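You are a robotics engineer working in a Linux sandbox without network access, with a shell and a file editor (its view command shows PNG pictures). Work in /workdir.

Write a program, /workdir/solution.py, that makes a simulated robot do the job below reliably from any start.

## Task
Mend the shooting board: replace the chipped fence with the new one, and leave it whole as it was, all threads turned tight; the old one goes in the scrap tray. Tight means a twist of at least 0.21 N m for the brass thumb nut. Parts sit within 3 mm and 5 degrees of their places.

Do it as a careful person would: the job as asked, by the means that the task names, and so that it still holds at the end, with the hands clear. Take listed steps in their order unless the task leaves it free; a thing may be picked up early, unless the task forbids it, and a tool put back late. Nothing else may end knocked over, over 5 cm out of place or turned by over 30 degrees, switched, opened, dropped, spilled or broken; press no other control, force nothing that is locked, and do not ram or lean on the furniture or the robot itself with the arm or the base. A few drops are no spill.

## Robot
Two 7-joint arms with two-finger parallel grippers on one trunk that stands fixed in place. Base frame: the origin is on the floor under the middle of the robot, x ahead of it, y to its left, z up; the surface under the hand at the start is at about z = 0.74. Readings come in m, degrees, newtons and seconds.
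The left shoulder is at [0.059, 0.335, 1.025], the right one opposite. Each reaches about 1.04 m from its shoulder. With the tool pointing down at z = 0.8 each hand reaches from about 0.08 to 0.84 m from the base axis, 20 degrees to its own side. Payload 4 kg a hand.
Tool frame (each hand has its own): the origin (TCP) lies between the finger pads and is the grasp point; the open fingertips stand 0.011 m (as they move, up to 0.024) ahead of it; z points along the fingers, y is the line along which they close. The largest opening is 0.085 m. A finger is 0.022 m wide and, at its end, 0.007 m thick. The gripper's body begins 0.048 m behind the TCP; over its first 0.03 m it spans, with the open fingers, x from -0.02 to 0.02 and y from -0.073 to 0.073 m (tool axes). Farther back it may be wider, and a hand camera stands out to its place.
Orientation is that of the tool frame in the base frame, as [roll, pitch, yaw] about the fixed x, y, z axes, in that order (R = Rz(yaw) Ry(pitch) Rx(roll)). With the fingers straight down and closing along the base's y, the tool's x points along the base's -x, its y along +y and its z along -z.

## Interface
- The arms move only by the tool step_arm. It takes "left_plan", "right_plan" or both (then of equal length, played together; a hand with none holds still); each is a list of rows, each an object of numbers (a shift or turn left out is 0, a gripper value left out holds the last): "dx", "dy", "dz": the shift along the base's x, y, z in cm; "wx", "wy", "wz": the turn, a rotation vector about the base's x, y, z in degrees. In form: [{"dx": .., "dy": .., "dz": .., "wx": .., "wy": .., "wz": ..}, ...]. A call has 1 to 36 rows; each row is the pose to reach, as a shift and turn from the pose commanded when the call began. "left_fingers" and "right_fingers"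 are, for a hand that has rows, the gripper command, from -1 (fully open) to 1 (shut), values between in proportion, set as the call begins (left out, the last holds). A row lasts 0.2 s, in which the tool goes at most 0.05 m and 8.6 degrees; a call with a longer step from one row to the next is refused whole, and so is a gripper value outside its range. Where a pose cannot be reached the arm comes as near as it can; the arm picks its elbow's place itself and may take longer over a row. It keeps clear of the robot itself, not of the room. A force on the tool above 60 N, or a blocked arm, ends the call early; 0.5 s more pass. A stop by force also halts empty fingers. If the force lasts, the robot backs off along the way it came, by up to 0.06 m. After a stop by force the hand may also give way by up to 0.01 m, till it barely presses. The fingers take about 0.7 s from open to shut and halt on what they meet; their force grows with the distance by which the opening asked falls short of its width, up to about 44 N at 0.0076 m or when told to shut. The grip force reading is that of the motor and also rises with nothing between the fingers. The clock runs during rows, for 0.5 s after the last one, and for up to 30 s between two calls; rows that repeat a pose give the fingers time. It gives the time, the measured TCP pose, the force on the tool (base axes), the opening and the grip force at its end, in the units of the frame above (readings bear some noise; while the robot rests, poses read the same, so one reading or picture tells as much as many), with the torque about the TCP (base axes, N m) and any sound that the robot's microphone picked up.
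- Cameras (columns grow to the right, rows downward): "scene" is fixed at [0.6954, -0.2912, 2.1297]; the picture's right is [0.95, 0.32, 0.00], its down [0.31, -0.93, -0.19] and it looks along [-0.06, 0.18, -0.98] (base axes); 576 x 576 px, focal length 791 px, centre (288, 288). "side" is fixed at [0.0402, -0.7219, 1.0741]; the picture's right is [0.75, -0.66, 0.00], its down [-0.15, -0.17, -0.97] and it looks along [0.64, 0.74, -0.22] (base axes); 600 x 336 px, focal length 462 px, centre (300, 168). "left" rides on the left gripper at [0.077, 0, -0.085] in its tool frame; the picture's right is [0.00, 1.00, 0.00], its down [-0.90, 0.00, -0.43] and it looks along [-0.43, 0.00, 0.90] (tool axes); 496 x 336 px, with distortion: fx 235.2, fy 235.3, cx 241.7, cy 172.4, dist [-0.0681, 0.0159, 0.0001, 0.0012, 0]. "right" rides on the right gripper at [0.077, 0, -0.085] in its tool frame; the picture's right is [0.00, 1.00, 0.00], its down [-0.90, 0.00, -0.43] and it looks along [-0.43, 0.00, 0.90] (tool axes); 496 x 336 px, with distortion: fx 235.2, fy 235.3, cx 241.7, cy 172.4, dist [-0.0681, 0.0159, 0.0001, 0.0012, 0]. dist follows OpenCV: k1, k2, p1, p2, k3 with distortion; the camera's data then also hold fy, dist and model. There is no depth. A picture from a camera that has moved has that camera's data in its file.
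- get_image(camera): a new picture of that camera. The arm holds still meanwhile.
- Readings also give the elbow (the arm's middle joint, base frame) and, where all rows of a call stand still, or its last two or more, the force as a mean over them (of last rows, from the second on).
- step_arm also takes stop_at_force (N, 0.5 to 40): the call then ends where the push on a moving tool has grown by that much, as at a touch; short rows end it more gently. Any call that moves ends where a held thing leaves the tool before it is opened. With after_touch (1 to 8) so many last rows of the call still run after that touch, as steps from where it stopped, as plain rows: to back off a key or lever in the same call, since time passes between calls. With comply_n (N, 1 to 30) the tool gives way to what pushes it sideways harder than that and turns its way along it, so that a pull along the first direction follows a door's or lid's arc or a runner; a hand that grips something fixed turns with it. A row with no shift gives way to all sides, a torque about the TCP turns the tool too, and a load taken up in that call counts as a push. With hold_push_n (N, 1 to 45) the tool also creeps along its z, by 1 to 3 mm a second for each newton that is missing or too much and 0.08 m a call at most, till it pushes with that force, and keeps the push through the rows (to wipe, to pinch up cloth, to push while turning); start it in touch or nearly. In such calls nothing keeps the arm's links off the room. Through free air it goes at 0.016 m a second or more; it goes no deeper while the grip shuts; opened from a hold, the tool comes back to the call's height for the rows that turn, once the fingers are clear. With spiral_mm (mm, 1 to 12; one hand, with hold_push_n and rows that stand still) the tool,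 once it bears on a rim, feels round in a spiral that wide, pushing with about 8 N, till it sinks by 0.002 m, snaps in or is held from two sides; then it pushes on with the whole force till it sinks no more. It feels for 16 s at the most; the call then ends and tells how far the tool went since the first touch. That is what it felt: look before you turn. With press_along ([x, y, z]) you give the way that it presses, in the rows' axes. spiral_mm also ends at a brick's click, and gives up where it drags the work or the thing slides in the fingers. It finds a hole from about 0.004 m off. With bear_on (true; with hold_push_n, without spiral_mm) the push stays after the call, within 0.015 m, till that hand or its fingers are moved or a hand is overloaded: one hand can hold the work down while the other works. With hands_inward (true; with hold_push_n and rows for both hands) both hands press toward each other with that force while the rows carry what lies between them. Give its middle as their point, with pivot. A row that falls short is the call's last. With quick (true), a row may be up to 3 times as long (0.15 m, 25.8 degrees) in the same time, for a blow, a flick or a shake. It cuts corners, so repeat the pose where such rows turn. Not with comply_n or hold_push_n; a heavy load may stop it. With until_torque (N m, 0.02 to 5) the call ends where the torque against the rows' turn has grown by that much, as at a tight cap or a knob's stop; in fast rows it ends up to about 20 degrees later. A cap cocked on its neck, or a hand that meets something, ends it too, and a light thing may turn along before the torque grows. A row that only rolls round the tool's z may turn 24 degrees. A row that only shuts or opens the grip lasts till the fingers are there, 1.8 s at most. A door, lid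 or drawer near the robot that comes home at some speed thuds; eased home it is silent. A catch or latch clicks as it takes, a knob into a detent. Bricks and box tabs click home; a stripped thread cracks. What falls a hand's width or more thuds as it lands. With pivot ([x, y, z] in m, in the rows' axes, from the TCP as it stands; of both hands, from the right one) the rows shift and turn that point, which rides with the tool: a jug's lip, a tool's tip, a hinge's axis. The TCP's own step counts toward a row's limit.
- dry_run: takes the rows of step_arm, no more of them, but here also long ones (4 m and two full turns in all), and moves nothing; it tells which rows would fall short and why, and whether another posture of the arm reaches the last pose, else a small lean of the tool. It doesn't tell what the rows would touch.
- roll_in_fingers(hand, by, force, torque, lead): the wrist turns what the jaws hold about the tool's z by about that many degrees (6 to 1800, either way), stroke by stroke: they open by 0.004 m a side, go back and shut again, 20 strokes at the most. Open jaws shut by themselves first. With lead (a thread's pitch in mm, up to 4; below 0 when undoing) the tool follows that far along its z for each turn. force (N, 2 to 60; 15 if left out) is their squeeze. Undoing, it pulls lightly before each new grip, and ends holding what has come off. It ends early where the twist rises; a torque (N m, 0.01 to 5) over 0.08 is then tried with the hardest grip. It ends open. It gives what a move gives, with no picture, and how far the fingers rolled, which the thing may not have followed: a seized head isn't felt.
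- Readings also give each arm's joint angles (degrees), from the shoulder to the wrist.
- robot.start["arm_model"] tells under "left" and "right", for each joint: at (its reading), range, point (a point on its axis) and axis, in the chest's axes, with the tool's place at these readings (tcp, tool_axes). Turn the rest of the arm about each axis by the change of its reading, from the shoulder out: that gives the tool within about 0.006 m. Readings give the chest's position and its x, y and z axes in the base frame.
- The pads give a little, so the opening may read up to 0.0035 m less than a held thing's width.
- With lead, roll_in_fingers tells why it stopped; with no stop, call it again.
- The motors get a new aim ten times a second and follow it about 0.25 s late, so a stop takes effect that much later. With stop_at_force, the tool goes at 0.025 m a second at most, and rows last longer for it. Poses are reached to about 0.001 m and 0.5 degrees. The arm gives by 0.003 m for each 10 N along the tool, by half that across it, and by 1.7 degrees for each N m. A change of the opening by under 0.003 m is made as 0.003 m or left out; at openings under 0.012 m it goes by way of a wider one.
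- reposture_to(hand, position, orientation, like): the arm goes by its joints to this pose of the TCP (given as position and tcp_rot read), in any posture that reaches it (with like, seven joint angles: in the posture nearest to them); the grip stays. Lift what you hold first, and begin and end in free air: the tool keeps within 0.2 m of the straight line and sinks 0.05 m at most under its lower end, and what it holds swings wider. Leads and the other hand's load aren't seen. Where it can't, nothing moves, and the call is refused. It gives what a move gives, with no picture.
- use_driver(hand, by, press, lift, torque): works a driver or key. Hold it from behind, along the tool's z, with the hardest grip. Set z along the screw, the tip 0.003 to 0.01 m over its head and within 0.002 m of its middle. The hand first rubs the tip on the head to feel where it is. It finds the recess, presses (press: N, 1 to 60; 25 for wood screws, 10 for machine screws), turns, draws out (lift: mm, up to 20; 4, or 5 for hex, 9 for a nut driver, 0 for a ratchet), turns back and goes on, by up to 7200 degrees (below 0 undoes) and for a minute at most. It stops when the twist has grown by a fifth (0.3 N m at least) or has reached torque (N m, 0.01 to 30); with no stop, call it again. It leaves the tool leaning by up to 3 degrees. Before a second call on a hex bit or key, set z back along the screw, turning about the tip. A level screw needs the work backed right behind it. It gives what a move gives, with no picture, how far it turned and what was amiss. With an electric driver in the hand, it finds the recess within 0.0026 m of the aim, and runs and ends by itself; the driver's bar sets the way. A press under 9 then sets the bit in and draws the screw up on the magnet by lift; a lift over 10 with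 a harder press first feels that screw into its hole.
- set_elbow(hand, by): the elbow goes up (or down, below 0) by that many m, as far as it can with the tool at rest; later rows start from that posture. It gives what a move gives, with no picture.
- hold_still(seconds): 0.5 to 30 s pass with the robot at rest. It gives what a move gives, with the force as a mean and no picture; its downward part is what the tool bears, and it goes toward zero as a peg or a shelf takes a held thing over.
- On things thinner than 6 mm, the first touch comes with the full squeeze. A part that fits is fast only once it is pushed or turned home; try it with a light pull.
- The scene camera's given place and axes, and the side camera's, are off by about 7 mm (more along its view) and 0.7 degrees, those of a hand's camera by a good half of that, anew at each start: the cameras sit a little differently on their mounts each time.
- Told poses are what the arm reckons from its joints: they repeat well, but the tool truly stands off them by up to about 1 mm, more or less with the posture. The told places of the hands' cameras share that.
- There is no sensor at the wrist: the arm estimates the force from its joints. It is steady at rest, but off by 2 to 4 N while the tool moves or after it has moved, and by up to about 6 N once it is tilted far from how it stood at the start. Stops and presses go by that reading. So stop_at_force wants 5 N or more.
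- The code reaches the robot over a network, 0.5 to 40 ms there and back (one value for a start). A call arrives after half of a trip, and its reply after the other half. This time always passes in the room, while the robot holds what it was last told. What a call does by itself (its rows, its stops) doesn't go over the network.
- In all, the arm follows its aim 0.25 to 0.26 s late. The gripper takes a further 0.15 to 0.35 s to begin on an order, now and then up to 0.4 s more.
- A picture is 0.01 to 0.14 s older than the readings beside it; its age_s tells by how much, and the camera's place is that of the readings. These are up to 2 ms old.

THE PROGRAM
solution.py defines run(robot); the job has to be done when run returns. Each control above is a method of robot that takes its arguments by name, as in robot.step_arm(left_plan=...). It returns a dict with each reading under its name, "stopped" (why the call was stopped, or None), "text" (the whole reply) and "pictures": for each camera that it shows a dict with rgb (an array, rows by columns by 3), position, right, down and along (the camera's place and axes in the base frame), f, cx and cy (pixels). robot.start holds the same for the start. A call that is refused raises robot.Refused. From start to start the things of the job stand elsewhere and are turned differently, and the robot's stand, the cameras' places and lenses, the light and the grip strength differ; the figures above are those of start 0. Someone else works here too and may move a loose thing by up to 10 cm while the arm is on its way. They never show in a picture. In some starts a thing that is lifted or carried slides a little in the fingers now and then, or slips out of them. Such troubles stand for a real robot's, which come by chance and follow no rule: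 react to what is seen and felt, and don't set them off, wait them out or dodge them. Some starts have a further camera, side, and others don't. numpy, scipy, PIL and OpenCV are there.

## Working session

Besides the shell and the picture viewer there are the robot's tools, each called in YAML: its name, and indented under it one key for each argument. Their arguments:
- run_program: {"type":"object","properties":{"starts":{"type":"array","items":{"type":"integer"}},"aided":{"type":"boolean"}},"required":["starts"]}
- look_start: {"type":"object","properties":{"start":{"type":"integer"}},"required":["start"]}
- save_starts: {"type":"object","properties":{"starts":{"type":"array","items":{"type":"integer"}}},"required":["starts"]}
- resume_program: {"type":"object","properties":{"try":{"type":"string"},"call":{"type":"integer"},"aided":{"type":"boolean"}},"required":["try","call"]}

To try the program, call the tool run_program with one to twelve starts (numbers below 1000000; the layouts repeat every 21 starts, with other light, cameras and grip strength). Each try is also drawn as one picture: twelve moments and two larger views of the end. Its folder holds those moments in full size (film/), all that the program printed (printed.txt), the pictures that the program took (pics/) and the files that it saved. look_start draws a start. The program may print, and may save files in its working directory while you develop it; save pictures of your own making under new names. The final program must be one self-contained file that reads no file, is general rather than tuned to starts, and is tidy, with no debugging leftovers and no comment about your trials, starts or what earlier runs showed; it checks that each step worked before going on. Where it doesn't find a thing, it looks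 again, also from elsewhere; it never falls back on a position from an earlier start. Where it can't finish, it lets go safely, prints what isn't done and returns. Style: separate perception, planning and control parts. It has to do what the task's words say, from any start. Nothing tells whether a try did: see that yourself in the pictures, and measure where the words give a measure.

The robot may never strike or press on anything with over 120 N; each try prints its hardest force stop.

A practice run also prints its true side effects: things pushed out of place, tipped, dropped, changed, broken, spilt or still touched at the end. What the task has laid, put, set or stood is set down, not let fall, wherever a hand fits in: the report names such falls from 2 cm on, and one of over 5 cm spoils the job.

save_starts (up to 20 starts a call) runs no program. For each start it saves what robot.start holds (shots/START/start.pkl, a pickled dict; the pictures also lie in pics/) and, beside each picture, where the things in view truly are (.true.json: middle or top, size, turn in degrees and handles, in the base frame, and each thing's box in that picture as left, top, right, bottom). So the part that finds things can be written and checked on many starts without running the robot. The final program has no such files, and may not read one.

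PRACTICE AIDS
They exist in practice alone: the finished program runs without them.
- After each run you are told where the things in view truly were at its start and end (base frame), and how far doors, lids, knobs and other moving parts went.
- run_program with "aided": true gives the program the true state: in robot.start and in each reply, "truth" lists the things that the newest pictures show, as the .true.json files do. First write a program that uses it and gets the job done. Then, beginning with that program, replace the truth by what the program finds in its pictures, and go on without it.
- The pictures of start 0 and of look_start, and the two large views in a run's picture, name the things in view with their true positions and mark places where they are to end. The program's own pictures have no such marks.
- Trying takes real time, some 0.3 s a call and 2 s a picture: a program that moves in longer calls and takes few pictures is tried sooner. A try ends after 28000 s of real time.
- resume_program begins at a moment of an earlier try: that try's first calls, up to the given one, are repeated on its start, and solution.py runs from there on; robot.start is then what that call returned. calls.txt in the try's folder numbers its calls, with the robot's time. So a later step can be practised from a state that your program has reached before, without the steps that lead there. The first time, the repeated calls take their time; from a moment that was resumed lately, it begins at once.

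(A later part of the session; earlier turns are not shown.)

```bash
cd /workdir && cat src/p2_perception.py
```

```text
# ======================================================================================================
# Perception
# ======================================================================================================

# Surfaces as log brightness, log red/green and log green/blue, each less that of the table top.
PALETTE = {
    "table": (0.0, 0.0, 0.0),
    "wood": (0.75, 0.165, 0.34),
    "white": (1.05, 0.02, 0.06),
    "pale": (1.05, 0.08, 0.20),
    "grey": (0.25, 0.07, 0.14),
    "brown": (0.0, 0.30, 0.25),
    "brass": (0.4, 0.23, 0.72),
    "red": (0.1, 0.85, 0.07),
}
GAMMA = 2.2
PALETTE_SPREAD = np.array([0.4, 0.05, 0.07])
WORK_AREA = ((0.15, 1.05), (-0.75, 0.6))
STUD_SPAN = 0.10
STUD_LINE = (0.03, -0.07)    # the middle between the studs, in the board's frame
STUD_TOP = 0.082
BOARD_TOP = 0.032
TRAY_FLOOR = 0.006
PITCH = 0.00125
COLLAR = 0.006               # height of the narrow collar under a thumb nut's head
NUT_TILTS = (0, 46, 90, 180)    # a nut rests upright, on collar and rim, on its rim or upside down


class Kind:
    """A kind of thing: its size and shape, and the turn after which it looks the same (0 if round).

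    falls are the attitudes, besides the upright one, in which it is looked for after a fall.
    """

    def __init__(self, name, size, slabs, period, falls=(), middle=None, spacing=0.004):
        self.name, self.period, self.falls = name, period, falls
        self.length, self.width, self.height = size
        self.middle = UP * (middle or self.height / 2)
        self.shape = Shape(slabs, spacing)

    def resting(self, x, y, z, attitude):
        """The pose in this attitude with its middle over (x, y) and its lowest point at z."""
        frame = pose((x, y, 0)) @ attitude @ pose(-self.middle)
        return raised(frame, z - self.lowest_z(frame))

    def lowest_z(self, frame):
        return transform(frame, self.shape.corners)[:, 2].min()


def drilled_block(name, size, colour):
    holes = [Slab(circle(0.0046, (x, 0), 16), 0, size[2]) for x in (-STUD_SPAN / 2, STUD_SPAN / 2)]
    falls = [spin("y", pitch) @ spin("x", roll) for pitch in (0, -12, 12, -25, 25) for roll in (0, 90, -35, 35)]
    return Kind(name, size, [Slab(oblong(*size[:2]), 0, size[2], colour)] + holes, 180, falls[1:], spacing=0.003)


def thumb_nut():
    slabs = [Slab(circle(0.0149), COLLAR, 0.017, "brass"), Slab(circle(0.009, corners=16), 0, COLLAR, "brass", 0.6),
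             Slab(circle(0.0044, corners=16), 0, 0.017)]
    falls = [spin("y", 180)] + [spin("z", yaw) @ spin("y", tilt)
                                for tilt in NUT_TILTS[1:3] for yaw in range(0, 360, 30)]
    return Kind("thumb nut", (0.0293, 0.0293, 0.017), slabs, 0, falls, middle=0.0115)


def shooting_board():
    runway = Slab(rectangle(-0.12, -0.06, -0.165, 0.165), 0, 0.02, "white", 0.1)
    deck = Slab(rectangle(-0.06, 0.12, -0.165, 0.165), 0, BOARD_TOP, "wood")
    studs = [Slab(circle(0.004, np.add(STUD_LINE, (x, 0)), 8), BOARD_TOP, STUD_TOP, "grey", 0)
             for x in (-STUD_SPAN / 2, STUD_SPAN / 2)]
    screws = [Slab(circle(0.004, (x, y), 10), BOARD_TOP, BOARD_TOP, weight=0.5)
              for x in (-0.04, 0.10) for y in (-0.145, 0.145)]
    return Kind("shooting board", (0.24, 0.33, BOARD_TOP), [runway, deck, *studs, *screws], 360)


def scrap_tray():
    walls = [oblong(0.23, 0.007) + (0, side * 0.0565) for side in (-1, 1)]
    walls += [oblong(0.007, 0.106) + (side * 0.1115, 0) for side in (-1, 1)]
    floor = Slab(oblong(0.23, 0.12), 0, TRAY_FLOOR, "red", 0.1)
    return Kind("scrap tray", (0.23, 0.12, 0.032), [floor] + [Slab(wall, 0, 0.032, "red") for wall in walls], 180)


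BOARD, TRAY, NUT = shooting_board(), scrap_tray(), thumb_nut()
OLD_FENCE = drilled_block("chipped fence", (0.178, 0.038, 0.024), "grey")
NEW_FENCE = drilled_block("new fence", (0.178, 0.038, 0.024), "pale")
BAR = drilled_block("clamping bar", (0.144, 0.026, 0.014), "brown")


def fingertip(opening):
    """How far the fingertips stand ahead of the TCP; they swing forward as they close."""
    return np.sqrt(0.0573 ** 2 - (opening / 2 - 0.0054) ** 2) - 0.0328


def finger_slabs(opening):
    """Generous boxes round both fingers, in the tool frame."""
    gap, tip = opening / 2, fingertip(opening)
    slabs = []
    for depth, inner, outer, back, front in ((0.011, gap, gap + 0.008, tip - 0.038, tip),
                                             (0.008, gap + 0.004, gap + 0.019, -0.06, tip - 0.014),
                                             (0.019, gap / 2 + 0.005, gap + 0.013, -0.08, tip - 0.042),
                                             (0.014, gap, gap + 0.036, -0.06, tip - 0.047),
                                             (0.014, gap, 0.075, -0.09, tip - 0.058)):
        slabs += [Slab(rectangle(-depth, depth, inner, outer), back, front),
                  Slab(rectangle(-depth, depth, -outer, -inner), back, front)]
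    return slabs


def coolest_dim_tone(tones):
    """The tone of the table top, which is dim and cooler in colour than anything on it."""
    dim = tones[(tones[..., 0] > np.log(35)) & (tones[..., 0] < np.log(110))]
    if not len(dim):
        return np.array([np.log(60), 0, 0])
    warmth = dim[:, 1] + dim[:, 2]
    return np.median(dim[warmth < np.percentile(warmth, 15) + 0.1], axis=0)


class View:
    """A picture and its camera. For a hand's camera, tool and opening tell where the fingers are.

    Colours are judged against the table's; where the picture shows too little of it, against table_tone.
    """

    def __init__(self, picture, mount=np.eye(4), tool=None, opening=None, table_tone=None):
        self.rgb = picture["rgb"].astype(np.float32)
        self.told = pose(picture["position"])
        axes = np.column_stack([picture["right"], picture["down"], picture["along"]])
        self.told[:3, :3] = Rotation.from_matrix(axes).as_matrix()
        self.camera = self.told @ mount
        self.focal = np.array([picture["f"], picture.get("fy", picture["f"])])
        self.centre = np.array([picture["cx"], picture["cy"]]) - 0.5
        self.distortion = picture.get("dist", (0, 0, 0, 0, 0))
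        self.tool, self.opening = tool, opening
        red, green, blue = np.moveaxis((self.rgb / 255) ** GAMMA, 2, 0)    # blur moves no edge in linear light
        self.opponent = np.dstack([(red + green + blue) / 3, red - green, (red + green) / 2 - blue])
        smooth = cv2.GaussianBlur(self.rgb, (0, 0), 1.0) + 4
        tones = np.log(np.dstack([smooth.mean(axis=2), smooth[..., 0] / smooth[..., 1],
                                  smooth[..., 1] / smooth[..., 2]]))
        self.table_tone = coolest_dim_tone(tones)
        if table_tone is not None and (self.table_tone - table_tone)[1:].sum() > 0.06:
            self.table_tone = table_tone
        errors = np.array([(tones - self.table_tone - tone) / PALETTE_SPREAD for tone in PALETTE.values()])
        glare = smooth.max(axis=2) > 245    # which only ever takes colour away
        errors[:, glare] = np.maximum(errors[:, glare], 0) * (0, 1, 1)
        misfits = (errors ** 2).sum(axis=3)
        self.masks = dict(zip(PALETTE, misfits - misfits.min(axis=0) < 1.0))

    def project(self, points):
        local = transform(inverse(self.camera), points)
        depth = np.maximum(local[:, 2], 1e-3)
        x, y = np.clip(local[:, 0] / depth, -2, 2), np.clip(local[:, 1] / depth, -2, 2)
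        k1, k2, p1, p2, k3 = self.distortion
        r2 = x * x + y * y
        radial = 1 + r2 * (k1 + r2 * (k2 + r2 * k3))
        return np.column_stack([x * radial + 2 * p1 * x * y + p2 * (r2 + 2 * x * x),
                                y * radial + 2 * p2 * x * y + p1 * (r2 + 2 * y * y)]) * self.focal + self.centre

    def sees(self, points, others=(), border=4):
        """Which points lie in the picture, hidden neither by the fingers nor by others, (kind, pose) pairs."""
        pixels, eye = self.project(points), place_of(self.camera)
        seen = np.all((pixels > border) & (pixels < np.array(self.rgb.shape[1::-1]) - 1 - border), axis=1)
        if self.tool is not None and seen.any():
            to_tool = inverse(self.tool)
            local = transform(to_tool, points[seen])
            seen[seen] = ~np.any([slab.blocks(transform(to_tool, eye), local, 0.001)
                                  for slab in finger_slabs(self.opening)], axis=0)
        for kind, frame in others:
            seen &= ~kind.shape.blocks(frame, eye, points, 0.0015)
        return seen

    def colour_at(self, points, colour, others=()):
        """For each point 1 if it has the colour, -1 if it has another, 0 if it cannot be seen."""
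        seen = self.sees(points, others, border=1)
        column, row = np.rint(self.project(points[seen])).astype(int).T
        votes = np.zeros(len(points), np.float32)
        votes[seen] = 2.0 * self.masks[colour][row, column] - 1
        return votes

    def edge_offsets(self, pixels, normals, darkening, reach):
        """Distance along each normal to the likeliest edge within reach pixels; NaN where there is none.

        Where darkening is set, only edges count that get darker along the normal.
        """
        steps = np.arange(-reach - 2, reach + 2.01, 0.5)
        tangents = normals[:, ::-1] * (1, -1)
        profiles = 0
        for aside in (-1, 0, 1):
            grid = ((pixels + aside * tangents)[:, None] + steps[:, None] * normals[:, None]).astype(np.float32)
            profiles = profiles + cv2.remap(self.opponent, grid[..., 0], grid[..., 1], cv2.INTER_CUBIC,
                                            borderMode=cv2.BORDER_REPLICATE) / 3
        slope = (profiles[:, 3:-1] + profiles[:, 4:] - profiles[:, 1:-3] - profiles[:, :-4]) / 3
        to_grey_levels = 255 / GAMMA * np.maximum(profiles[..., 0].mean(axis=1), 0.005) ** (1 / GAMMA - 1)
        strength = np.linalg.norm(slope, axis=2) * to_grey_levels[:, None]
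        strength[darkening[:, None] & (slope[..., 0] > 0)] = 0
        before, here, after = strength[:, :-2], strength[:, 1:-1], strength[:, 2:]
        steps = steps[3:-3]
        merit = np.where((here > before) & (here >= after) & (here > 3.0),
                         np.sqrt(here) * np.exp(-(steps / reach) ** 2), 0)
        rows, best = np.arange(len(pixels)), merit.argmax(axis=1)
        before, here, after = before[rows, best], here[rows, best], after[rows, best]
        offsets = steps[best] + 0.25 * (after - before) / np.maximum(2 * here - before - after, 1e-6)
        return np.where(merit[rows, best] > 0, offsets, np.nan)


class Fit:
    """A fitted pose and its covariance, with the shares of its lengthwise and crosswise outline that lie on
    edges, of its lit faces that have the thing's colour and of its surroundings that have it too."""

    def __init__(self, frame, covariance=np.eye(6), supports=(0.0,), colour=0.0, spill=0.0):
        self.frame, self.covariance, self.colour, self.spill = frame, covariance, colour, spill
        self.support, self.lengthwise_support = min(supports), supports[0]
        self.good = self.support > (0.6 if colour > 0.5 else 0.8)
        self.merit = self.support + 0.5 * (colour - spill)


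class Outline:
    """The edge points of a thing that a camera sees, with their pixels, image normals and weights.

    At creases, which shiny brass has not, a shaded face lies beyond the edge along the normal.
    """

    def __init__(self, view, kind, frame, others):
        shape, eye = kind.shape, place_of(view.camera)
        facing = np.einsum("nfk,nk->nf", shape.faces, transform(inverse(frame), eye) - shape.points) > 0
        keep = facing.any(axis=1) & ~(shape.rounded & facing.all(axis=1)) & (shape.weights > 0)
        points = transform(frame, shape.points[keep])
        keep[keep] = view.sees(points, others) & ~shape.blocks(frame, eye, points, -0.0003)
        facing, sharp, spans = facing[keep], shape.sharp[keep], shape.spans[keep] @ frame[:3, :3].T
        self.points = transform(frame, shape.points[keep])
        self.pixels = view.project(self.points)
        tangents = view.project(self.points + 1e-4 * shape.tangents[keep] @ frame[:3, :3].T) - self.pixels
        normals = tangents[:, ::-1] * (-1, 1) / np.maximum(np.linalg.norm(tangents, axis=1), 1e-9)[:, None]
        breadths = np.column_stack([((view.project(self.points + spans[:, face]) - self.pixels) * normals).sum(axis=1)
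                                    for face in (0, 1)])
        upness = shape.faces[keep] @ frame[2, :3]
        lit = facing & (upness > 0.4)
        blurred = sharp & (facing & (np.abs(breadths) > 0.4) & (np.abs(breadths) < 3)).any(axis=1)
        self.weights = shape.weights[keep] * np.where(lit.any(axis=1), 1, 0.3) * np.where(blurred, 0.1, 1)
        self.creases = facing.all(axis=1) & (np.ptp(upness, axis=1) > 0.6) & (np.abs(breadths) >= 3).all(axis=1) \
            & (shape.colours[keep] != "brass")
        shaded = breadths[np.arange(len(breadths)), upness.argmin(axis=1)]
        self.normals = normals * np.where(shaded < 0, -1, 1)[:, None]
        self.lengthwise = np.abs(shape.tangents[keep, 0]) > 0.7
        self._kind, self._frame, self._keep, self._lit = kind, frame, keep, lit & sharp[:, None]

    def colour_shares(self, view, others):
        """The shares of the lit faces and of the background next to them that have the thing's colours."""
        shape, frame, eye = self._kind.shape, self._frame, place_of(view.camera)
        rows, faces = np.nonzero(self._lit)
        index = np.flatnonzero(self._keep)[rows]
        inside = transform(frame, shape.points[index] + 0.15 * shape.spans[index, faces])
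        beside = transform(frame, shape.points[index] + 0.004 * shape.faces[index, 1 - faces])
        free = ~shape.blocks(frame, eye, eye + 2 * (beside - eye), 0.002)
        shares = []
        for spots, colours in ((inside, shape.colours[index]), (beside[free], shape.colours[index][free])):
            votes = np.concatenate([[]] + [view.colour_at(spots[colours == colour], colour, others)
                                           for colour in set(colours)])
            shares.append((votes > 0).sum() / max((votes != 0).sum(), 4))
        return shares


def fit_pose(view, kind, guess, spread, others=(), reaches=(10, 7, 5, 3, 2, 2)):
    """Move a thing from guess until its outline lies on the picture's edges.

    spread is how far the guess may be off: along and about the thing's own x, y and z.
    """
    axes = np.kron(np.eye(2), guess[:3, :3].T)
    prior = axes.T @ np.diag(1 / np.square(spread)) @ axes
    frame = guess
    for reach in reaches:
        outline = Outline(view, kind, frame, others)
        points, weights = outline.points, outline.weights
        if len(points) < 12:
            return Fit(frame)
        offsets = view.edge_offsets(outline.pixels, outline.normals, outline.creases, reach)
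        found, offsets = np.isfinite(offsets), np.nan_to_num(offsets)
        pull = np.column_stack([((view.project(points + 1e-5 * axis) - outline.pixels) * outline.normals).sum(axis=1)
                                for axis in np.eye(3)]) / 1e-5
        jacobian = np.hstack([pull, np.radians(np.cross(points - place_of(frame), pull))])
        step, strayed = np.zeros(6), difference(frame, guess)
        for scale in (reach / 2, reach / 4, reach / 6):
            trust = found * weights / (1 + ((offsets - jacobian @ step) / scale) ** 2) ** 2 / (reach / 3) ** 2
            covariance = np.linalg.inv(jacobian.T @ (trust[:, None] * jacobian) + prior)
            step = covariance @ (jacobian.T @ (trust * offsets) - prior @ strayed)
        frame = displaced(frame, step)
    on_edge = found & (np.abs(offsets - jacobian @ step) < 0.9)
    groups = (outline.lengthwise, ~outline.lengthwise) if kind.period else (weights > 0,)
    supports = [weights[on_edge & group].sum() / max(weights[group].sum(), 6.0) for group in groups]
    return Fit(frame, covariance, supports, *outline.colour_shares(view, others))


def best_fit(fits):
    return max(fits, key=lambda fit: fit.merit, default=Fit(None))


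def likely_places(view, kind, top, others, count=3):
    """Positions and yaws, best first, where the colours at this height match a thing seen from above."""
    cell = 0.004 if kind.width > 0.1 else 0.002
    xs, ys = np.arange(*WORK_AREA[0], cell), np.arange(*WORK_AREA[1], cell)
    grid = np.stack(np.meshgrid(xs, ys, [top], indexing="ij"), axis=-1).reshape(-1, 3)
    slabs = [slab for slab in kind.shape.solids if slab.weight > 0]
    eye, votes = place_of(view.camera), {}
    for colour in {slab.colour for slab in slabs}:
        vote = view.colour_at(grid, colour)
        for other, frame in others:
            if colour in other.shape.colours and other is not BOARD:
                vote[vote > 0] *= ~other.shape.blocks(frame, eye, eye + 2 * (grid[vote > 0] - eye), 0.002)
        votes[colour] = vote.reshape(len(xs), len(ys))
    half = int(np.hypot(kind.length, kind.width) / 2 / cell) + 6
    best, best_yaw = np.full((len(xs), len(ys)), -np.inf), np.zeros((len(xs), len(ys)))
    for yaw in np.arange(0, max(kind.period, 1), 5.0):
        score = 0
        for colour, vote in votes.items():
            inside = np.zeros((2 * half + 1, 2 * half + 1), np.uint8)
            for slab in slabs:
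                corners = slab.polygon @ spin("z", yaw)[:2, :2].T / cell + half
                if slab.colour == colour:
                    cv2.fillConvexPoly(inside, np.rint(corners[:, ::-1] * 16).astype(np.int32), 1, shift=4)
            around = cv2.dilate(inside, np.ones((9, 9), np.uint8)) - inside
            kernel = (inside / inside.sum() - 0.5 * around / around.sum()).astype(np.float32)
            score = score + cv2.filter2D(vote, -1, kernel, borderType=cv2.BORDER_CONSTANT) / len(votes)
        best_yaw[score > best] = yaw
        best = np.maximum(best, score)
    places = []
    while len(places) < count and best.max() > max(0.1, 0.6 * places[0][2] if places else 0):
        i, j = np.unravel_index(best.argmax(), best.shape)
        places.append((np.array([xs[i], ys[j], top]), best_yaw[i, j], best.max()))
        best[np.hypot(*np.meshgrid(xs - xs[i], ys - ys[j], indexing="ij")) < max(kind.width, kind.length / 2)] = 0
    return [place[:2] for place in places]


def settled(kind, frame):
    """The fitted pose, put exactly into an attitude of rest if it is near one."""
    if kind is NUT:
        tilt = min(NUT_TILTS + (tilt_of(frame),), key=lambda rest: abs(rest - tilt_of(frame)) - 14 * (rest in NUT_TILTS))
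        return turned_about(frame, kind.middle, spin("z", bearing(frame[:, 2])) @ spin("y", tilt))
    yaw, pitch, roll = Rotation.from_matrix(frame[:3, :3]).as_euler("ZYX", degrees=True)
    if abs(pitch) < 2 and abs(wrap(roll, 90)) < 8 or not kind.falls:
        pitch, roll = 0, roll - wrap(roll, 90)
    return turned_about(frame, kind.middle, spin("z", yaw) @ spin("y", pitch) @ spin("x", wrap(roll + 1, 180) - 1))


def grounded(kind, frame, eye, terrain):
    """The fitted pose, slid along the line of sight onto what bears the thing if that is near."""
    rise = terrain.rise_for(transform(frame, kind.shape.points), -0.002)
    sight = transform(frame, kind.middle) - eye
    return displaced(frame, sight * rise / sight[2]) if abs(rise) < 0.004 else frame


def discover(view, kind, others):
    """Search a picture for a thing, wherever and however it may lie. Returns the best fit."""
    eye, terrain = place_of(view.camera), Terrain(others)
    turn = 15 if kind is NUT else 6 if kind.falls else 1
    spread = (0.008, 0.008, 0.008, turn, turn, max(turn, 4))
    spots = []
    for point, yaw in likely_places(view, kind, TABLE_Z + kind.height + 0.015 * bool(kind.falls), others):
        for height in (0, BOARD_TOP, 0.056, STUD_TOP)[:4 if kind.falls else 1]:
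            x, y, _ = eye + (point - eye) * (TABLE_Z + height + kind.height - eye[2]) / (point[2] - eye[2])
            if terrain.heights([(x, y)], kind.length / 2)[0] > TABLE_Z + height - 0.015:
                spots.append((x, y, TABLE_Z + height, yaw))
    fits = []
    for attitudes in ([np.eye(4)], kind.falls):
        guesses = [kind.resting(x, y, z, spin("z", yaw) @ attitude) for x, y, z, yaw in spots for attitude in attitudes]
        trials = [(fit_pose(view, kind, guess, spread, others), guess) for guess in guesses]
        trials.sort(key=lambda trial: -trial[0].lengthwise_support)
        fits += [fit for fit, _ in trials]
        fits += [fit_pose(view, kind, guess @ pose((share * kind.length, 0, 0)), spread, others)
                 for _, guess in trials[:3] for share in (-0.08, -0.04, 0.04, 0.08)]
        if best_fit(fits).support > 0.9 and best_fit(fits).colour > 0.8:
            break
    return best_fit(fit for fit in fits if fit.colour > 0.5)


def calibrate_mount(views, fits):
    """How a hand's camera really sits, from the board's fitted pose in views from several sides.

    Returns the correction to the camera's told pose, the board's pose and the largest misfit left.
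    """
    noise = np.diag(np.repeat([0.0005, 0.1], 3) ** 2)
    sightings = [(view.told, inverse(view.camera) @ fit.frame, np.linalg.cholesky(9 * fit.covariance + noise))
                 for view, fit in zip(views, fits)]

    def unpack(values):
        return displaced(np.eye(4), values[:6]), level(values[6], values[7], TABLE_Z, values[8])

    def misfits(values):
        mount, board = unpack(values)
        errors = [np.linalg.solve(spread, difference(told @ mount @ seen, board)) for told, seen, spread in sightings]
        return np.concatenate(errors + [values[:6] / np.repeat([0.005, 0.5], 3)])

    first = best_fit(fits).frame
    start = np.concatenate([np.zeros(6), first[:2, 3], [yaw_of(first)]])
    result = least_squares(misfits, start, x_scale=[0.001] * 3 + [0.1] * 3 + [0.001, 0.001, 0.1], loss="soft_l1",
                           f_scale=2)
    return *unpack(result.x), np.abs(result.fun[:-6]).max()
```

```bash
cd /workdir && cat src/p3_planning.py
```

```text
# ======================================================================================================
# Planning
# ======================================================================================================
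# A hand's heading is the direction of its camera side. It is kept near the direction away from the
# shoulder, where the last joint has room both ways. Leaning tips the fingers toward the heading, which
# brings the wrist back within reach. A grip is the tool's pose in the frame of what it holds.

CLEAR_Z = TABLE_Z + 0.107    # nothing on the board stands higher
GRIP_DEPTH = 0.016           # from the TCP to the middle of what the pads touch
LEANS = (0, 8, 15, 25, -20, 40, 55, 68)


def tool_pose(point, heading, lean=0.0):
    """The tool pointing down with its grip at point."""
    return level(*point, heading) @ spin("y", -lean) @ spin("x", 180) @ pose((0, 0, -GRIP_DEPTH))


def heading_of(tool):
    return bearing(tool[:, 1]) + 90


def tool_round(point, heading, lean, width, sink=0.009):
    """The tool pose with the pads on both sides of a point and their lowest corner sink below it."""
    reach = (fingertip(width) - GRIP_DEPTH) * np.cos(np.radians(lean)) + 0.011 * np.sin(np.radians(abs(lean)))
    return tool_pose(point + UP * (reach - sink), heading, lean)


@functools.lru_cache(maxsize=None)
def _hand_points(millimetres):
    body = [Slab(oblong(0.04, 0.146), -0.078, -0.048), Slab(oblong(0.08, 0.1), -0.14, -0.078),
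            Slab(oblong(0.1, 0.1), -0.3, -0.14), Slab(rectangle(0.04, 0.1, -0.045, 0.045), -0.11, -0.07)]
    grids = []
    for slabs, spacing in ((finger_slabs(millimetres / 1000), 0.008), (body[:1], 0.01), (body[1:], 0.025)):
        for slab in slabs:
            ticks = [np.linspace(low, high, int(np.ceil((high - low) / spacing)) + 1)
                     for low, high in zip(slab.corners.min(axis=0), slab.corners.max(axis=0))]
            grids.append(np.stack(np.meshgrid(*ticks), axis=-1).reshape(-1, 3))
    return np.vstack(grids)


def hand_points(*openings):
    """Points that fill the fingers at these openings, the gripper's body and its camera, in the tool frame."""
    return np.vstack([_hand_points(round(opening * 1000)) for opening in openings])


class Arm:
    """What one arm can reach."""

    def __init__(self, start, name):
        model = start["arm_model"][name]
        chest = pose(start["chest position"])
        chest[:3, :3] = np.array(start["chest axes"]).T
        self.shoulder, elbow, wrist = transform(chest, model["point"])[[1, 3, 5]]
        self.span = np.linalg.norm(elbow - self.shoulder) + np.linalg.norm(wrist - elbow) - 0.02
        self.wrist_to_tcp = np.linalg.norm(transform(chest, model["tcp"]) - wrist)
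        self.roll_sign = -np.sign(np.dot(model["axis"][6], model["tool_axes"][2]))

    def reaches(self, tool):
        wrist = transform(tool, (0, 0, -self.wrist_to_tcp))
        across = max(0.0, 0.15 - wrist[1] * np.sign(self.shoulder[1]))    # the trunk is in the way there
        return wrist[0] > 0.15 + min(0.8 * across, 0.2) and 0.3 < np.linalg.norm(wrist - self.shoulder) <= self.span

    def can_work(self, tool):
        """Whether the arm can come down to this pose with room to spare in its last joint."""
        return abs(self.twist(tool)) < 155 and self.reaches(tool) and self.reaches(raised(tool, 0.06))

    def azimuth(self, frame):
        return bearing(place_of(frame) - self.shoulder)

    def twist(self, tool):
        """How far the hand is turned from the direction away from the shoulder."""
        return wrap(heading_of(tool) - self.azimuth(tool))

    def handiest(self, kind, frame, grip):
        """Of the poses in which a thing looks the same as at frame, the one that twists the wrist least."""
        twist = self.twist(frame @ grip)
        period = kind.period or (0 if abs(frame[2, 2]) > 0.99 else 360)
        turn = spin("z", (wrap(twist, period) if period else 0.0) - twist)
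        return turned_about(frame, kind.middle, turn @ pose(-place_of(frame)) @ frame)

    def viewpoint(self, kind, frame, distance):
        """A tool pose that points at a thing from this distance, or from as near as the arm gets."""
        azimuth = self.azimuth(frame)
        along = azimuth + wrap(yaw_of(frame) - azimuth, 180) if kind.period else azimuth
        stances = [(along, lean, 0) for lean in (0, 8, 15, 25)] + [(azimuth, lean, 0) for lean in (15, 25, 40)]
        stances += [(azimuth, 55, farther) for farther in (0, 0.05, 0.1, 0.2)]
        tools = (tool_pose(transform(frame, kind.middle), heading, lean) @ pose((0, 0, -distance - farther))
                 for heading, lean, farther in stances)
        return next((tool for tool in tools if self.reaches(tool)), None)

    def strokes_for(self, frame):
        """The lean and grip for turning a nut at this pose, and how far the hand can swing either way."""
        for lean in (0, 15, 25):
            grip = tool_round(NUT.middle, 0, lean, NUT.width)
            middle = self.handiest(NUT, frame, grip)
            swings = [swing for swing in range(45, 121, 5)
                      if self.reaches(raised(middle, 0.01) @ spin("z", swing) @ grip)]
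            if swings and self.can_work(middle @ grip):
                return lean, grip, max(swings)
        return None


def has_room(arm, tool, width, terrain, margin=0.002):
    """Whether a hand that holds something this wide can be at this pose and let go there."""
    return arm.can_work(tool) and terrain.rise_for(transform(tool, hand_points(width + 0.01)), margin) < 0.002


def tool_to_place(arm, kind, frame, grip, width, terrain):
    """A tool pose that sets a held thing down at this pose or at one that looks the same; None if there is none."""
    tools = (place @ grip for place in (arm.handiest(kind, frame, grip), frame))
    return next((tool for tool in tools if has_room(arm, tool, width, terrain)), None)


class Grasp:
    """A way to take a thing: the tool's pose and lean, the opening before and after, and the grip it gives."""

    def __init__(self, tool, lean, opening, width, frame):
        self.tool, self.lean, self.opening, self.width = tool, lean, opening, width
        self.grip = inverse(frame) @ tool


def sides_to_grip(arm, kind, frame):
    """Headings with which the fingers close on a thing's sides, each with its pose and width once squeezed."""
    if kind is NUT and abs(frame[2, 2]) > 0.99:
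        tilt = spin("y", 0 if frame[2, 2] > 0 else 180)
        return [(heading, turned_about(frame, kind.middle, spin("z", heading) @ tilt), kind.width)
                for heading in arm.azimuth(frame) + np.arange(-120, 121, 30)]
    heading, width = bearing(frame[:, 2]), kind.width
    if kind is not NUT:
        heading, pitch, roll = Rotation.from_matrix(frame[:3, :3]).as_euler("ZYX", degrees=True)
        roll = round(roll / 90) * 90
        frame = turned_about(frame, kind.middle, spin("z", heading) @ spin("y", pitch) @ spin("x", roll))
        width = kind.height if roll % 180 else kind.width
    return [(heading, frame, width), (heading + 180, frame, width)]


def grasps(arm, kind, frame, terrain):
    """The ways in which a thing can be taken where it lies, handiest first."""
    options = itertools.product(sides_to_grip(arm, kind, frame),
                                (0, 0.02, -0.02, 0.045, -0.045)[:1 if kind is NUT else 5],
                                LEANS if kind is NUT else LEANS[:-1],
                                ((0.009, 0.018, 0), (0.009, 0.008, 2), (0.001, 0.012, 3)))

    def awkwardness(option):
        (heading, _, _), shift, lean, (_, _, cramp) = option
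        return abs(wrap(heading - arm.azimuth(frame))) / 70 + abs(shift) / 0.015 + abs(lean) / 20 + cramp

    for (heading, squeezed, width), shift, lean, (sink, slack, _) in sorted(options, key=awkwardness):
        tool = tool_round(transform(squeezed, kind.middle + (shift, 0, 0)), heading, lean, width, sink)
        if arm.can_work(tool):
            opening = np.ptp(transform(frame, kind.shape.corners) @ tool[:3, 1]) + slack
            rise = max(0.0, terrain.rise_for(transform(tool, hand_points(opening, width)), 0.0015) + 0.0025)
            if rise <= sink:
                yield Grasp(raised(tool, rise), lean, opening, width, squeezed)


def better_attitudes(kind, frame):
    """Attitudes in which to set a thing down, best first, so that it is no worse off than at frame.

    A nut comes upright by quarter turns. A block on its side is leant over until it falls flat.
    """
    if kind is NUT:
        return [spin("y", tilt) for tilt in (0, 90, 180) if tilt < tilt_of(frame) + 50]
    return [spin("x", roll) for roll in (0, 50, -50)]


def free_spots(kind, terrain, board, wish):
    """Level poses on the deck or on the table before it, nearest to a point first, with room around them."""
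    offsets = np.mgrid[-30:31, -40:41].reshape(2, -1).T * 0.015
    footing = np.column_stack([oblong(max(0.8 * kind.length, 0.05), 0.05), np.zeros(4)])
    for x, y in wish[:2] + offsets[np.argsort(np.linalg.norm(offsets, axis=1))]:
        z = terrain.heights([(x, y)])[0]
        spot = level(x, y, z, yaw_of(board))
        if 0.29 < x - kind.length / 2 and x + kind.length / 2 < board[0, 3] + 0.13 and abs(y - board[1, 3]) < 0.42 \
                and min(z - TABLE_Z, abs(z - TABLE_Z - BOARD_TOP)) < 0.003 \
                and terrain.heights(transform(spot, footing)).min() > z - 0.002 \
                and terrain.rise_for(transform(spot, kind.shape.points), 0.02) < 0.002:
            yield spot


def turning_spots(arm, terrain, spots):
    """Those spots, each with a heading, at which the hand can lean far enough to give a nut a quarter turn."""
    for spot in spots:
        for twist in (60, 90, 30, -60):
            station = level(*place_of(spot), arm.azimuth(spot) + twist)
            if all(has_room(arm, station @ tool_round(UP * 0.014, 0, lean, NUT.width), 0.045, terrain, 0.02)
                   for lean in (-20, 70, 25)):
                yield station
                break


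def drag_for(arm, kind, frame, terrain):
    """A tool pose with the shut fingers on a thing's top, and a shift that takes it to where it can be gripped."""
    top = np.append(transform(frame, kind.middle)[:2], transform(frame, kind.shape.corners)[:, 2].max())
    headings = [heading for heading, _, _ in sides_to_grip(arm, kind, frame)] + [arm.azimuth(frame)]
    tools = (tool_round(top, heading, lean, 0, 0) for lean in (0, 15, 25, 40, 55) for heading in headings)
    tool = next((tool for tool in tools if has_room(arm, tool, -0.01, terrain, 0.001)), None)
    for distance, angle in itertools.product((0.04, 0.08), range(0, 360, 30)) if tool is not None else ():
        shift = spin("z", arm.azimuth(frame) + 180 + angle)[:3, 0] * distance
        way = [displaced(frame, shift * share) for share in (0.2, 0.6, 1)]
        if all(abs(terrain.rise_for(transform(place, kind.shape.points), -0.002)) < 0.004 for place in way) \
                and all(any(grasps(arm, kind, place, terrain)) for place in way[1:]):
            return tool, shift
    return None


def straight_path(start, goal, step=0.04, turn_step=8.0, swing=None):
    """Tool poses along a line; swing is the change of heading where the short way round is not meant."""
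    if swing is None:
        swing = wrap(heading_of(goal) - heading_of(start))
    rest = difference(displaced(goal, [0, 0, 0, 0, 0, -swing]), start)
    rows = int(np.ceil(max(np.linalg.norm(rest[:3]) / step,
                           (abs(swing) + np.linalg.norm(rest[3:])) / turn_step, 1)))
    return [displaced(displaced(start, rest * share), [0, 0, 0, 0, 0, swing * share])
            for share in np.arange(1, rows + 1) / rows]


def arched_path(stations, needs, sag):
    """Tool poses that follow stations, rising in steps to the heights that these need and sinking after them.

    With sag they keep as low as the lower end; without, no lower than the stations.
    """
    needs = np.maximum(needs, min(stations[0][2, 3], stations[-1][2, 3]))
    needs = np.minimum(np.maximum.accumulate(needs), np.maximum.accumulate(needs[::-1])[::-1])
    path = [stations[0]]
    for before, after, need in zip(stations, stations[1:], np.maximum(needs[:-1], needs[1:])):
        corner, end = (raised(tool, need - tool[2, 3]) if sag or need > tool[2, 3] else tool
                       for tool in (before, after))
        if abs(corner[2, 3] - path[-1][2, 3]) > 0.005:
            path += straight_path(path[-1], corner, 0.02)
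        path.append(end)
    return path[1:]


def screw_path(start, centre, angle, rise=0.0, turn_step=8.0):
    """Tool poses that turn by angle about the upright through centre, rising evenly."""
    rows = max(1, int(np.ceil(abs(angle) / turn_step)))
    return [level(centre[0], centre[1], rise * share, angle * share) @ pose((-centre[0], -centre[1], 0)) @ start
            for share in np.arange(1, rows + 1) / rows]


def spiral_path(start, radius, pitch=0.0005, step=0.0007):
    """Tool poses in a widening spiral at one height, with small twists, to find holes by feel."""
    path = []
    for row in range(1, int(np.pi * radius ** 2 / pitch / step) + 2):
        angle = np.sqrt(4 * np.pi * row * step / pitch)
        size = pitch * angle / (2 * np.pi)
        twist = np.degrees(size / STUD_SPAN) * np.sin(row)
        path.append(displaced(start, np.array([size * np.cos(angle), size * np.sin(angle), 0, 0, 0, twist])))
    return path + [start]
```

```bash
cd /workdir && cat src/p4_control.py
```

```text
# ======================================================================================================
# Control
# ======================================================================================================

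class Trouble(Exception):
    """A step did not work; a fresh attempt may."""


class FellShort(Trouble):
    """A hand did not get to the end of its way."""


class Hand:
    """One arm with its gripper and camera. frame is the measured tool pose, aim the commanded one.

    surroundings(thing) gives the terrain without that thing.
    """

    ROW_KEYS = ("dx", "dy", "dz", "wx", "wy", "wz")
    FULL_OPENING = 0.085
    BERTH = 0.016

    def __init__(self, robot, name, surroundings):
        self.robot, self.name, self.surroundings = robot, name, surroundings
        self.arm = Arm(robot.start, name)
        self._read(robot.start)
        self.aim = self.frame
        self.mount, self.calibrated, self.table_tone = np.eye(4), False, None
        self.load, self.width = None, 0.0

    def _read(self, reply):
        def reading(key):
            return reply[f"{self.name}_{key}"]

        self.frame = pose(reading("position"), Rotation.from_euler("xyz", reading("tcp_rot"), degrees=True))
        self.opening, self.roll = reading("opening"), reading("joint angles")[6]
        self.force, self.torque = np.array(reading("force")), np.array(reading("ft_torque"))

    def look(self):
        picture = self.robot.get_image(camera=self.name)["pictures"][self.name]
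        view = View(picture, self.mount, self.frame, self.opening, self.table_tone)
        self.table_tone = view.table_tone
        return view

    def holds(self):
        return -0.004 < self.opening - self.width < 0.003

    def presses(self):
        return np.linalg.norm(self.force) > 8

    def lag(self):
        """How far the tool stays above where it was sent."""
        return self.frame[2, 3] - self.aim[2, 3]

    def follow(self, path, opening=None, **options):
        """Run along a path of tool poses. Returns False if the move ended early or fell short."""
        if opening is not None:
            options[f"{self.name}_fingers"] = float(np.clip(1 - 2 * opening / self.FULL_OPENING, -1, 1))
        finished = True
        while path and finished:
            part, path = path[:36], path[36:]
            rows = [dict(zip(self.ROW_KEYS, map(float, difference(frame, self.aim) * np.repeat([100, 1], 3))))
                    for frame in part]
            reply = self.robot.step_arm(**{f"{self.name}_plan": rows}, **options)
            self._read(reply)
            finished = not reply["stopped"] and is_near(self.frame, part[-1], 0.008, 5)
            held_back = not reply["stopped"] and self.presses()
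            self.aim = part[-1] if finished or held_back else self._stop_on([self.aim] + part)
        if self.load is not None and not self.holds():
            dropped, self.load = self.load, None
            dropped.lose()
            raise Trouble(f"the {dropped.kind.name} left the fingers")
        return finished

    def _stop_on(self, path):
        """After a stop the commanded pose lies on the path, as far along as the tool got."""
        def distance(frame):
            return np.linalg.norm(difference(frame, self.frame) * np.repeat([1, 0.001], 3))

        end = min(range(len(path)), key=lambda index: distance(path[index]))
        nearby = [displaced(path[end], difference(neighbour, path[end]) * share)
                  for neighbour in path[max(end - 1, 0):end + 2] for share in np.linspace(0, 1, 21)]
        nearest = min(nearby, key=distance)
        return nearest if distance(nearest) < 0.003 else self.frame

    def move(self, goal, step=0.04, **options):
        return self.follow(straight_path(self.aim, goal, step) + [goal], **options)

    def set_fingers(self, opening):
        self.follow([self.aim], opening)

    def back_off(self, distance):
        self.move(self.aim @ pose((0, 0, -distance)), step=0.015)

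    def _clearing(self, opening=None):
        """A function that tells how far a tool pose must rise for the hand and its load to pass over things.

        A long load gets more room, since an end of it may dip.
        """
        terrain, load = self.surroundings(self.load), self.load
        bodies = [(hand_points(self.opening, opening or self.opening), self.BERTH)]
        if load is not None:
            bodies.append((transform(load.local, load.kind.shape.points), self.BERTH + 0.1 * load.kind.length))
        return lambda tool: max(terrain.rise_for(transform(tool, points), self.BERTH) + room for points, room in bodies)

    def above(self, tool, opening=None):
        """The tool pose, raised if need be so that the hand and its load are clear of everything."""
        return raised(tool, max(0.0, self._clearing(opening)(tool)))

    def travel(self, goal, opening=None):
        """Go as near above goal as is clear, over everything between, turning the way the last joint allows.

        A load is carried low, so that it cannot fall far; the empty hand goes high on all but short ways.
        In the free air at the end, aim is set right by the measured pose.
        """
        by_joint = self.arm.azimuth(self.aim) + self.arm.roll_sign * self.roll
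        heading = by_joint + wrap(heading_of(self.aim) - by_joint)
        swing = self.arm.azimuth(goal) + self.arm.twist(goal) - heading
        rise_for, goal, loaded = self._clearing(opening), self.above(goal, opening), self.load is not None
        stations = [self.aim] + straight_path(self.aim, goal, 0.02 if loaded else 0.04, swing=swing)
        needs = np.array([tool[2, 3] + rise_for(tool) for tool in stations])
        if not loaded and np.linalg.norm(difference(goal, self.aim)[:2]) > 0.05:
            needs = np.maximum(needs, CLEAR_Z + fingertip(0))
        path = arched_path(stations, needs, sag=loaded)
        if not self.follow(path + straight_path(path[-1], goal, 0.02), opening) or self.presses():
            if self.presses():
                self.move(displaced(self.frame, 0.025 * self.force / np.linalg.norm(self.force)), step=0.01)
            raise FellShort(f"the {self.name} hand did not get to where it was sent")
        self.aim = displaced(goal, difference(self.frame, goal) * (0.5 if is_near(self.frame, goal, 0.003, 2) else 1))

    def grip(self, width):
        """Close the fingers; tells whether something this wide is between them."""
        self.width = width
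        self.set_fingers(0.0)
        return self.holds()

    def release(self):
        """Open the fingers a little; what they held then lies where it is."""
        if self.load is not None:
            self.load.put_at(self.load.frame)
            self.load = None
        self.set_fingers(self.width + 0.011)

    def ease_down(self, depth):
        """Go down in small steps so that nothing is pressed hard. Returns False if the way is blocked."""
        floor = self.aim[2, 3] - depth
        while self.aim[2, 3] > floor + 1e-6:
            self.follow([raised(self.aim, -min(0.0015, self.aim[2, 3] - floor))])
            if self.lag() > 0.0017:
                return False
        return True

    def touch_down(self, floor):
        """Go down, to the pose floor at most, until the hand is borne up; tells whether it is.

        The force reading alone can stop the hand in mid-air, so the touch is proved by small steps.
        """
        self.move(floor, step=0.003, stop_at_force=6)
        return not self.ease_down(self.aim[2, 3] - floor[2, 3] + 0.003)

    def feel_round(self, radius):
        """Move in a spiral while pressing lightly, until the load sinks; tells whether it did."""
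        height, path = self.frame[2, 3], spiral_path(raised(self.aim, self.lag() - 0.0027), radius)
        for index in range(0, len(path), 5):
            self.follow(path[index:index + 5])
            if self.frame[2, 3] < height - 0.001:
                self.aim = displaced(self.aim, difference(self.frame, self.aim)[:3] * (1, 1, 0))
                return True
        return False

    def comes_up(self):
        """Pull gently; tells whether the load follows. If it does not, the pull is taken off again."""
        start, height = self.aim, self.frame[2, 3]
        self.move(raised(start, 0.004 + self.lag()), step=0.002)
        if self.frame[2, 3] - height > 0.002:
            return True
        self.move(start)
        return False
```

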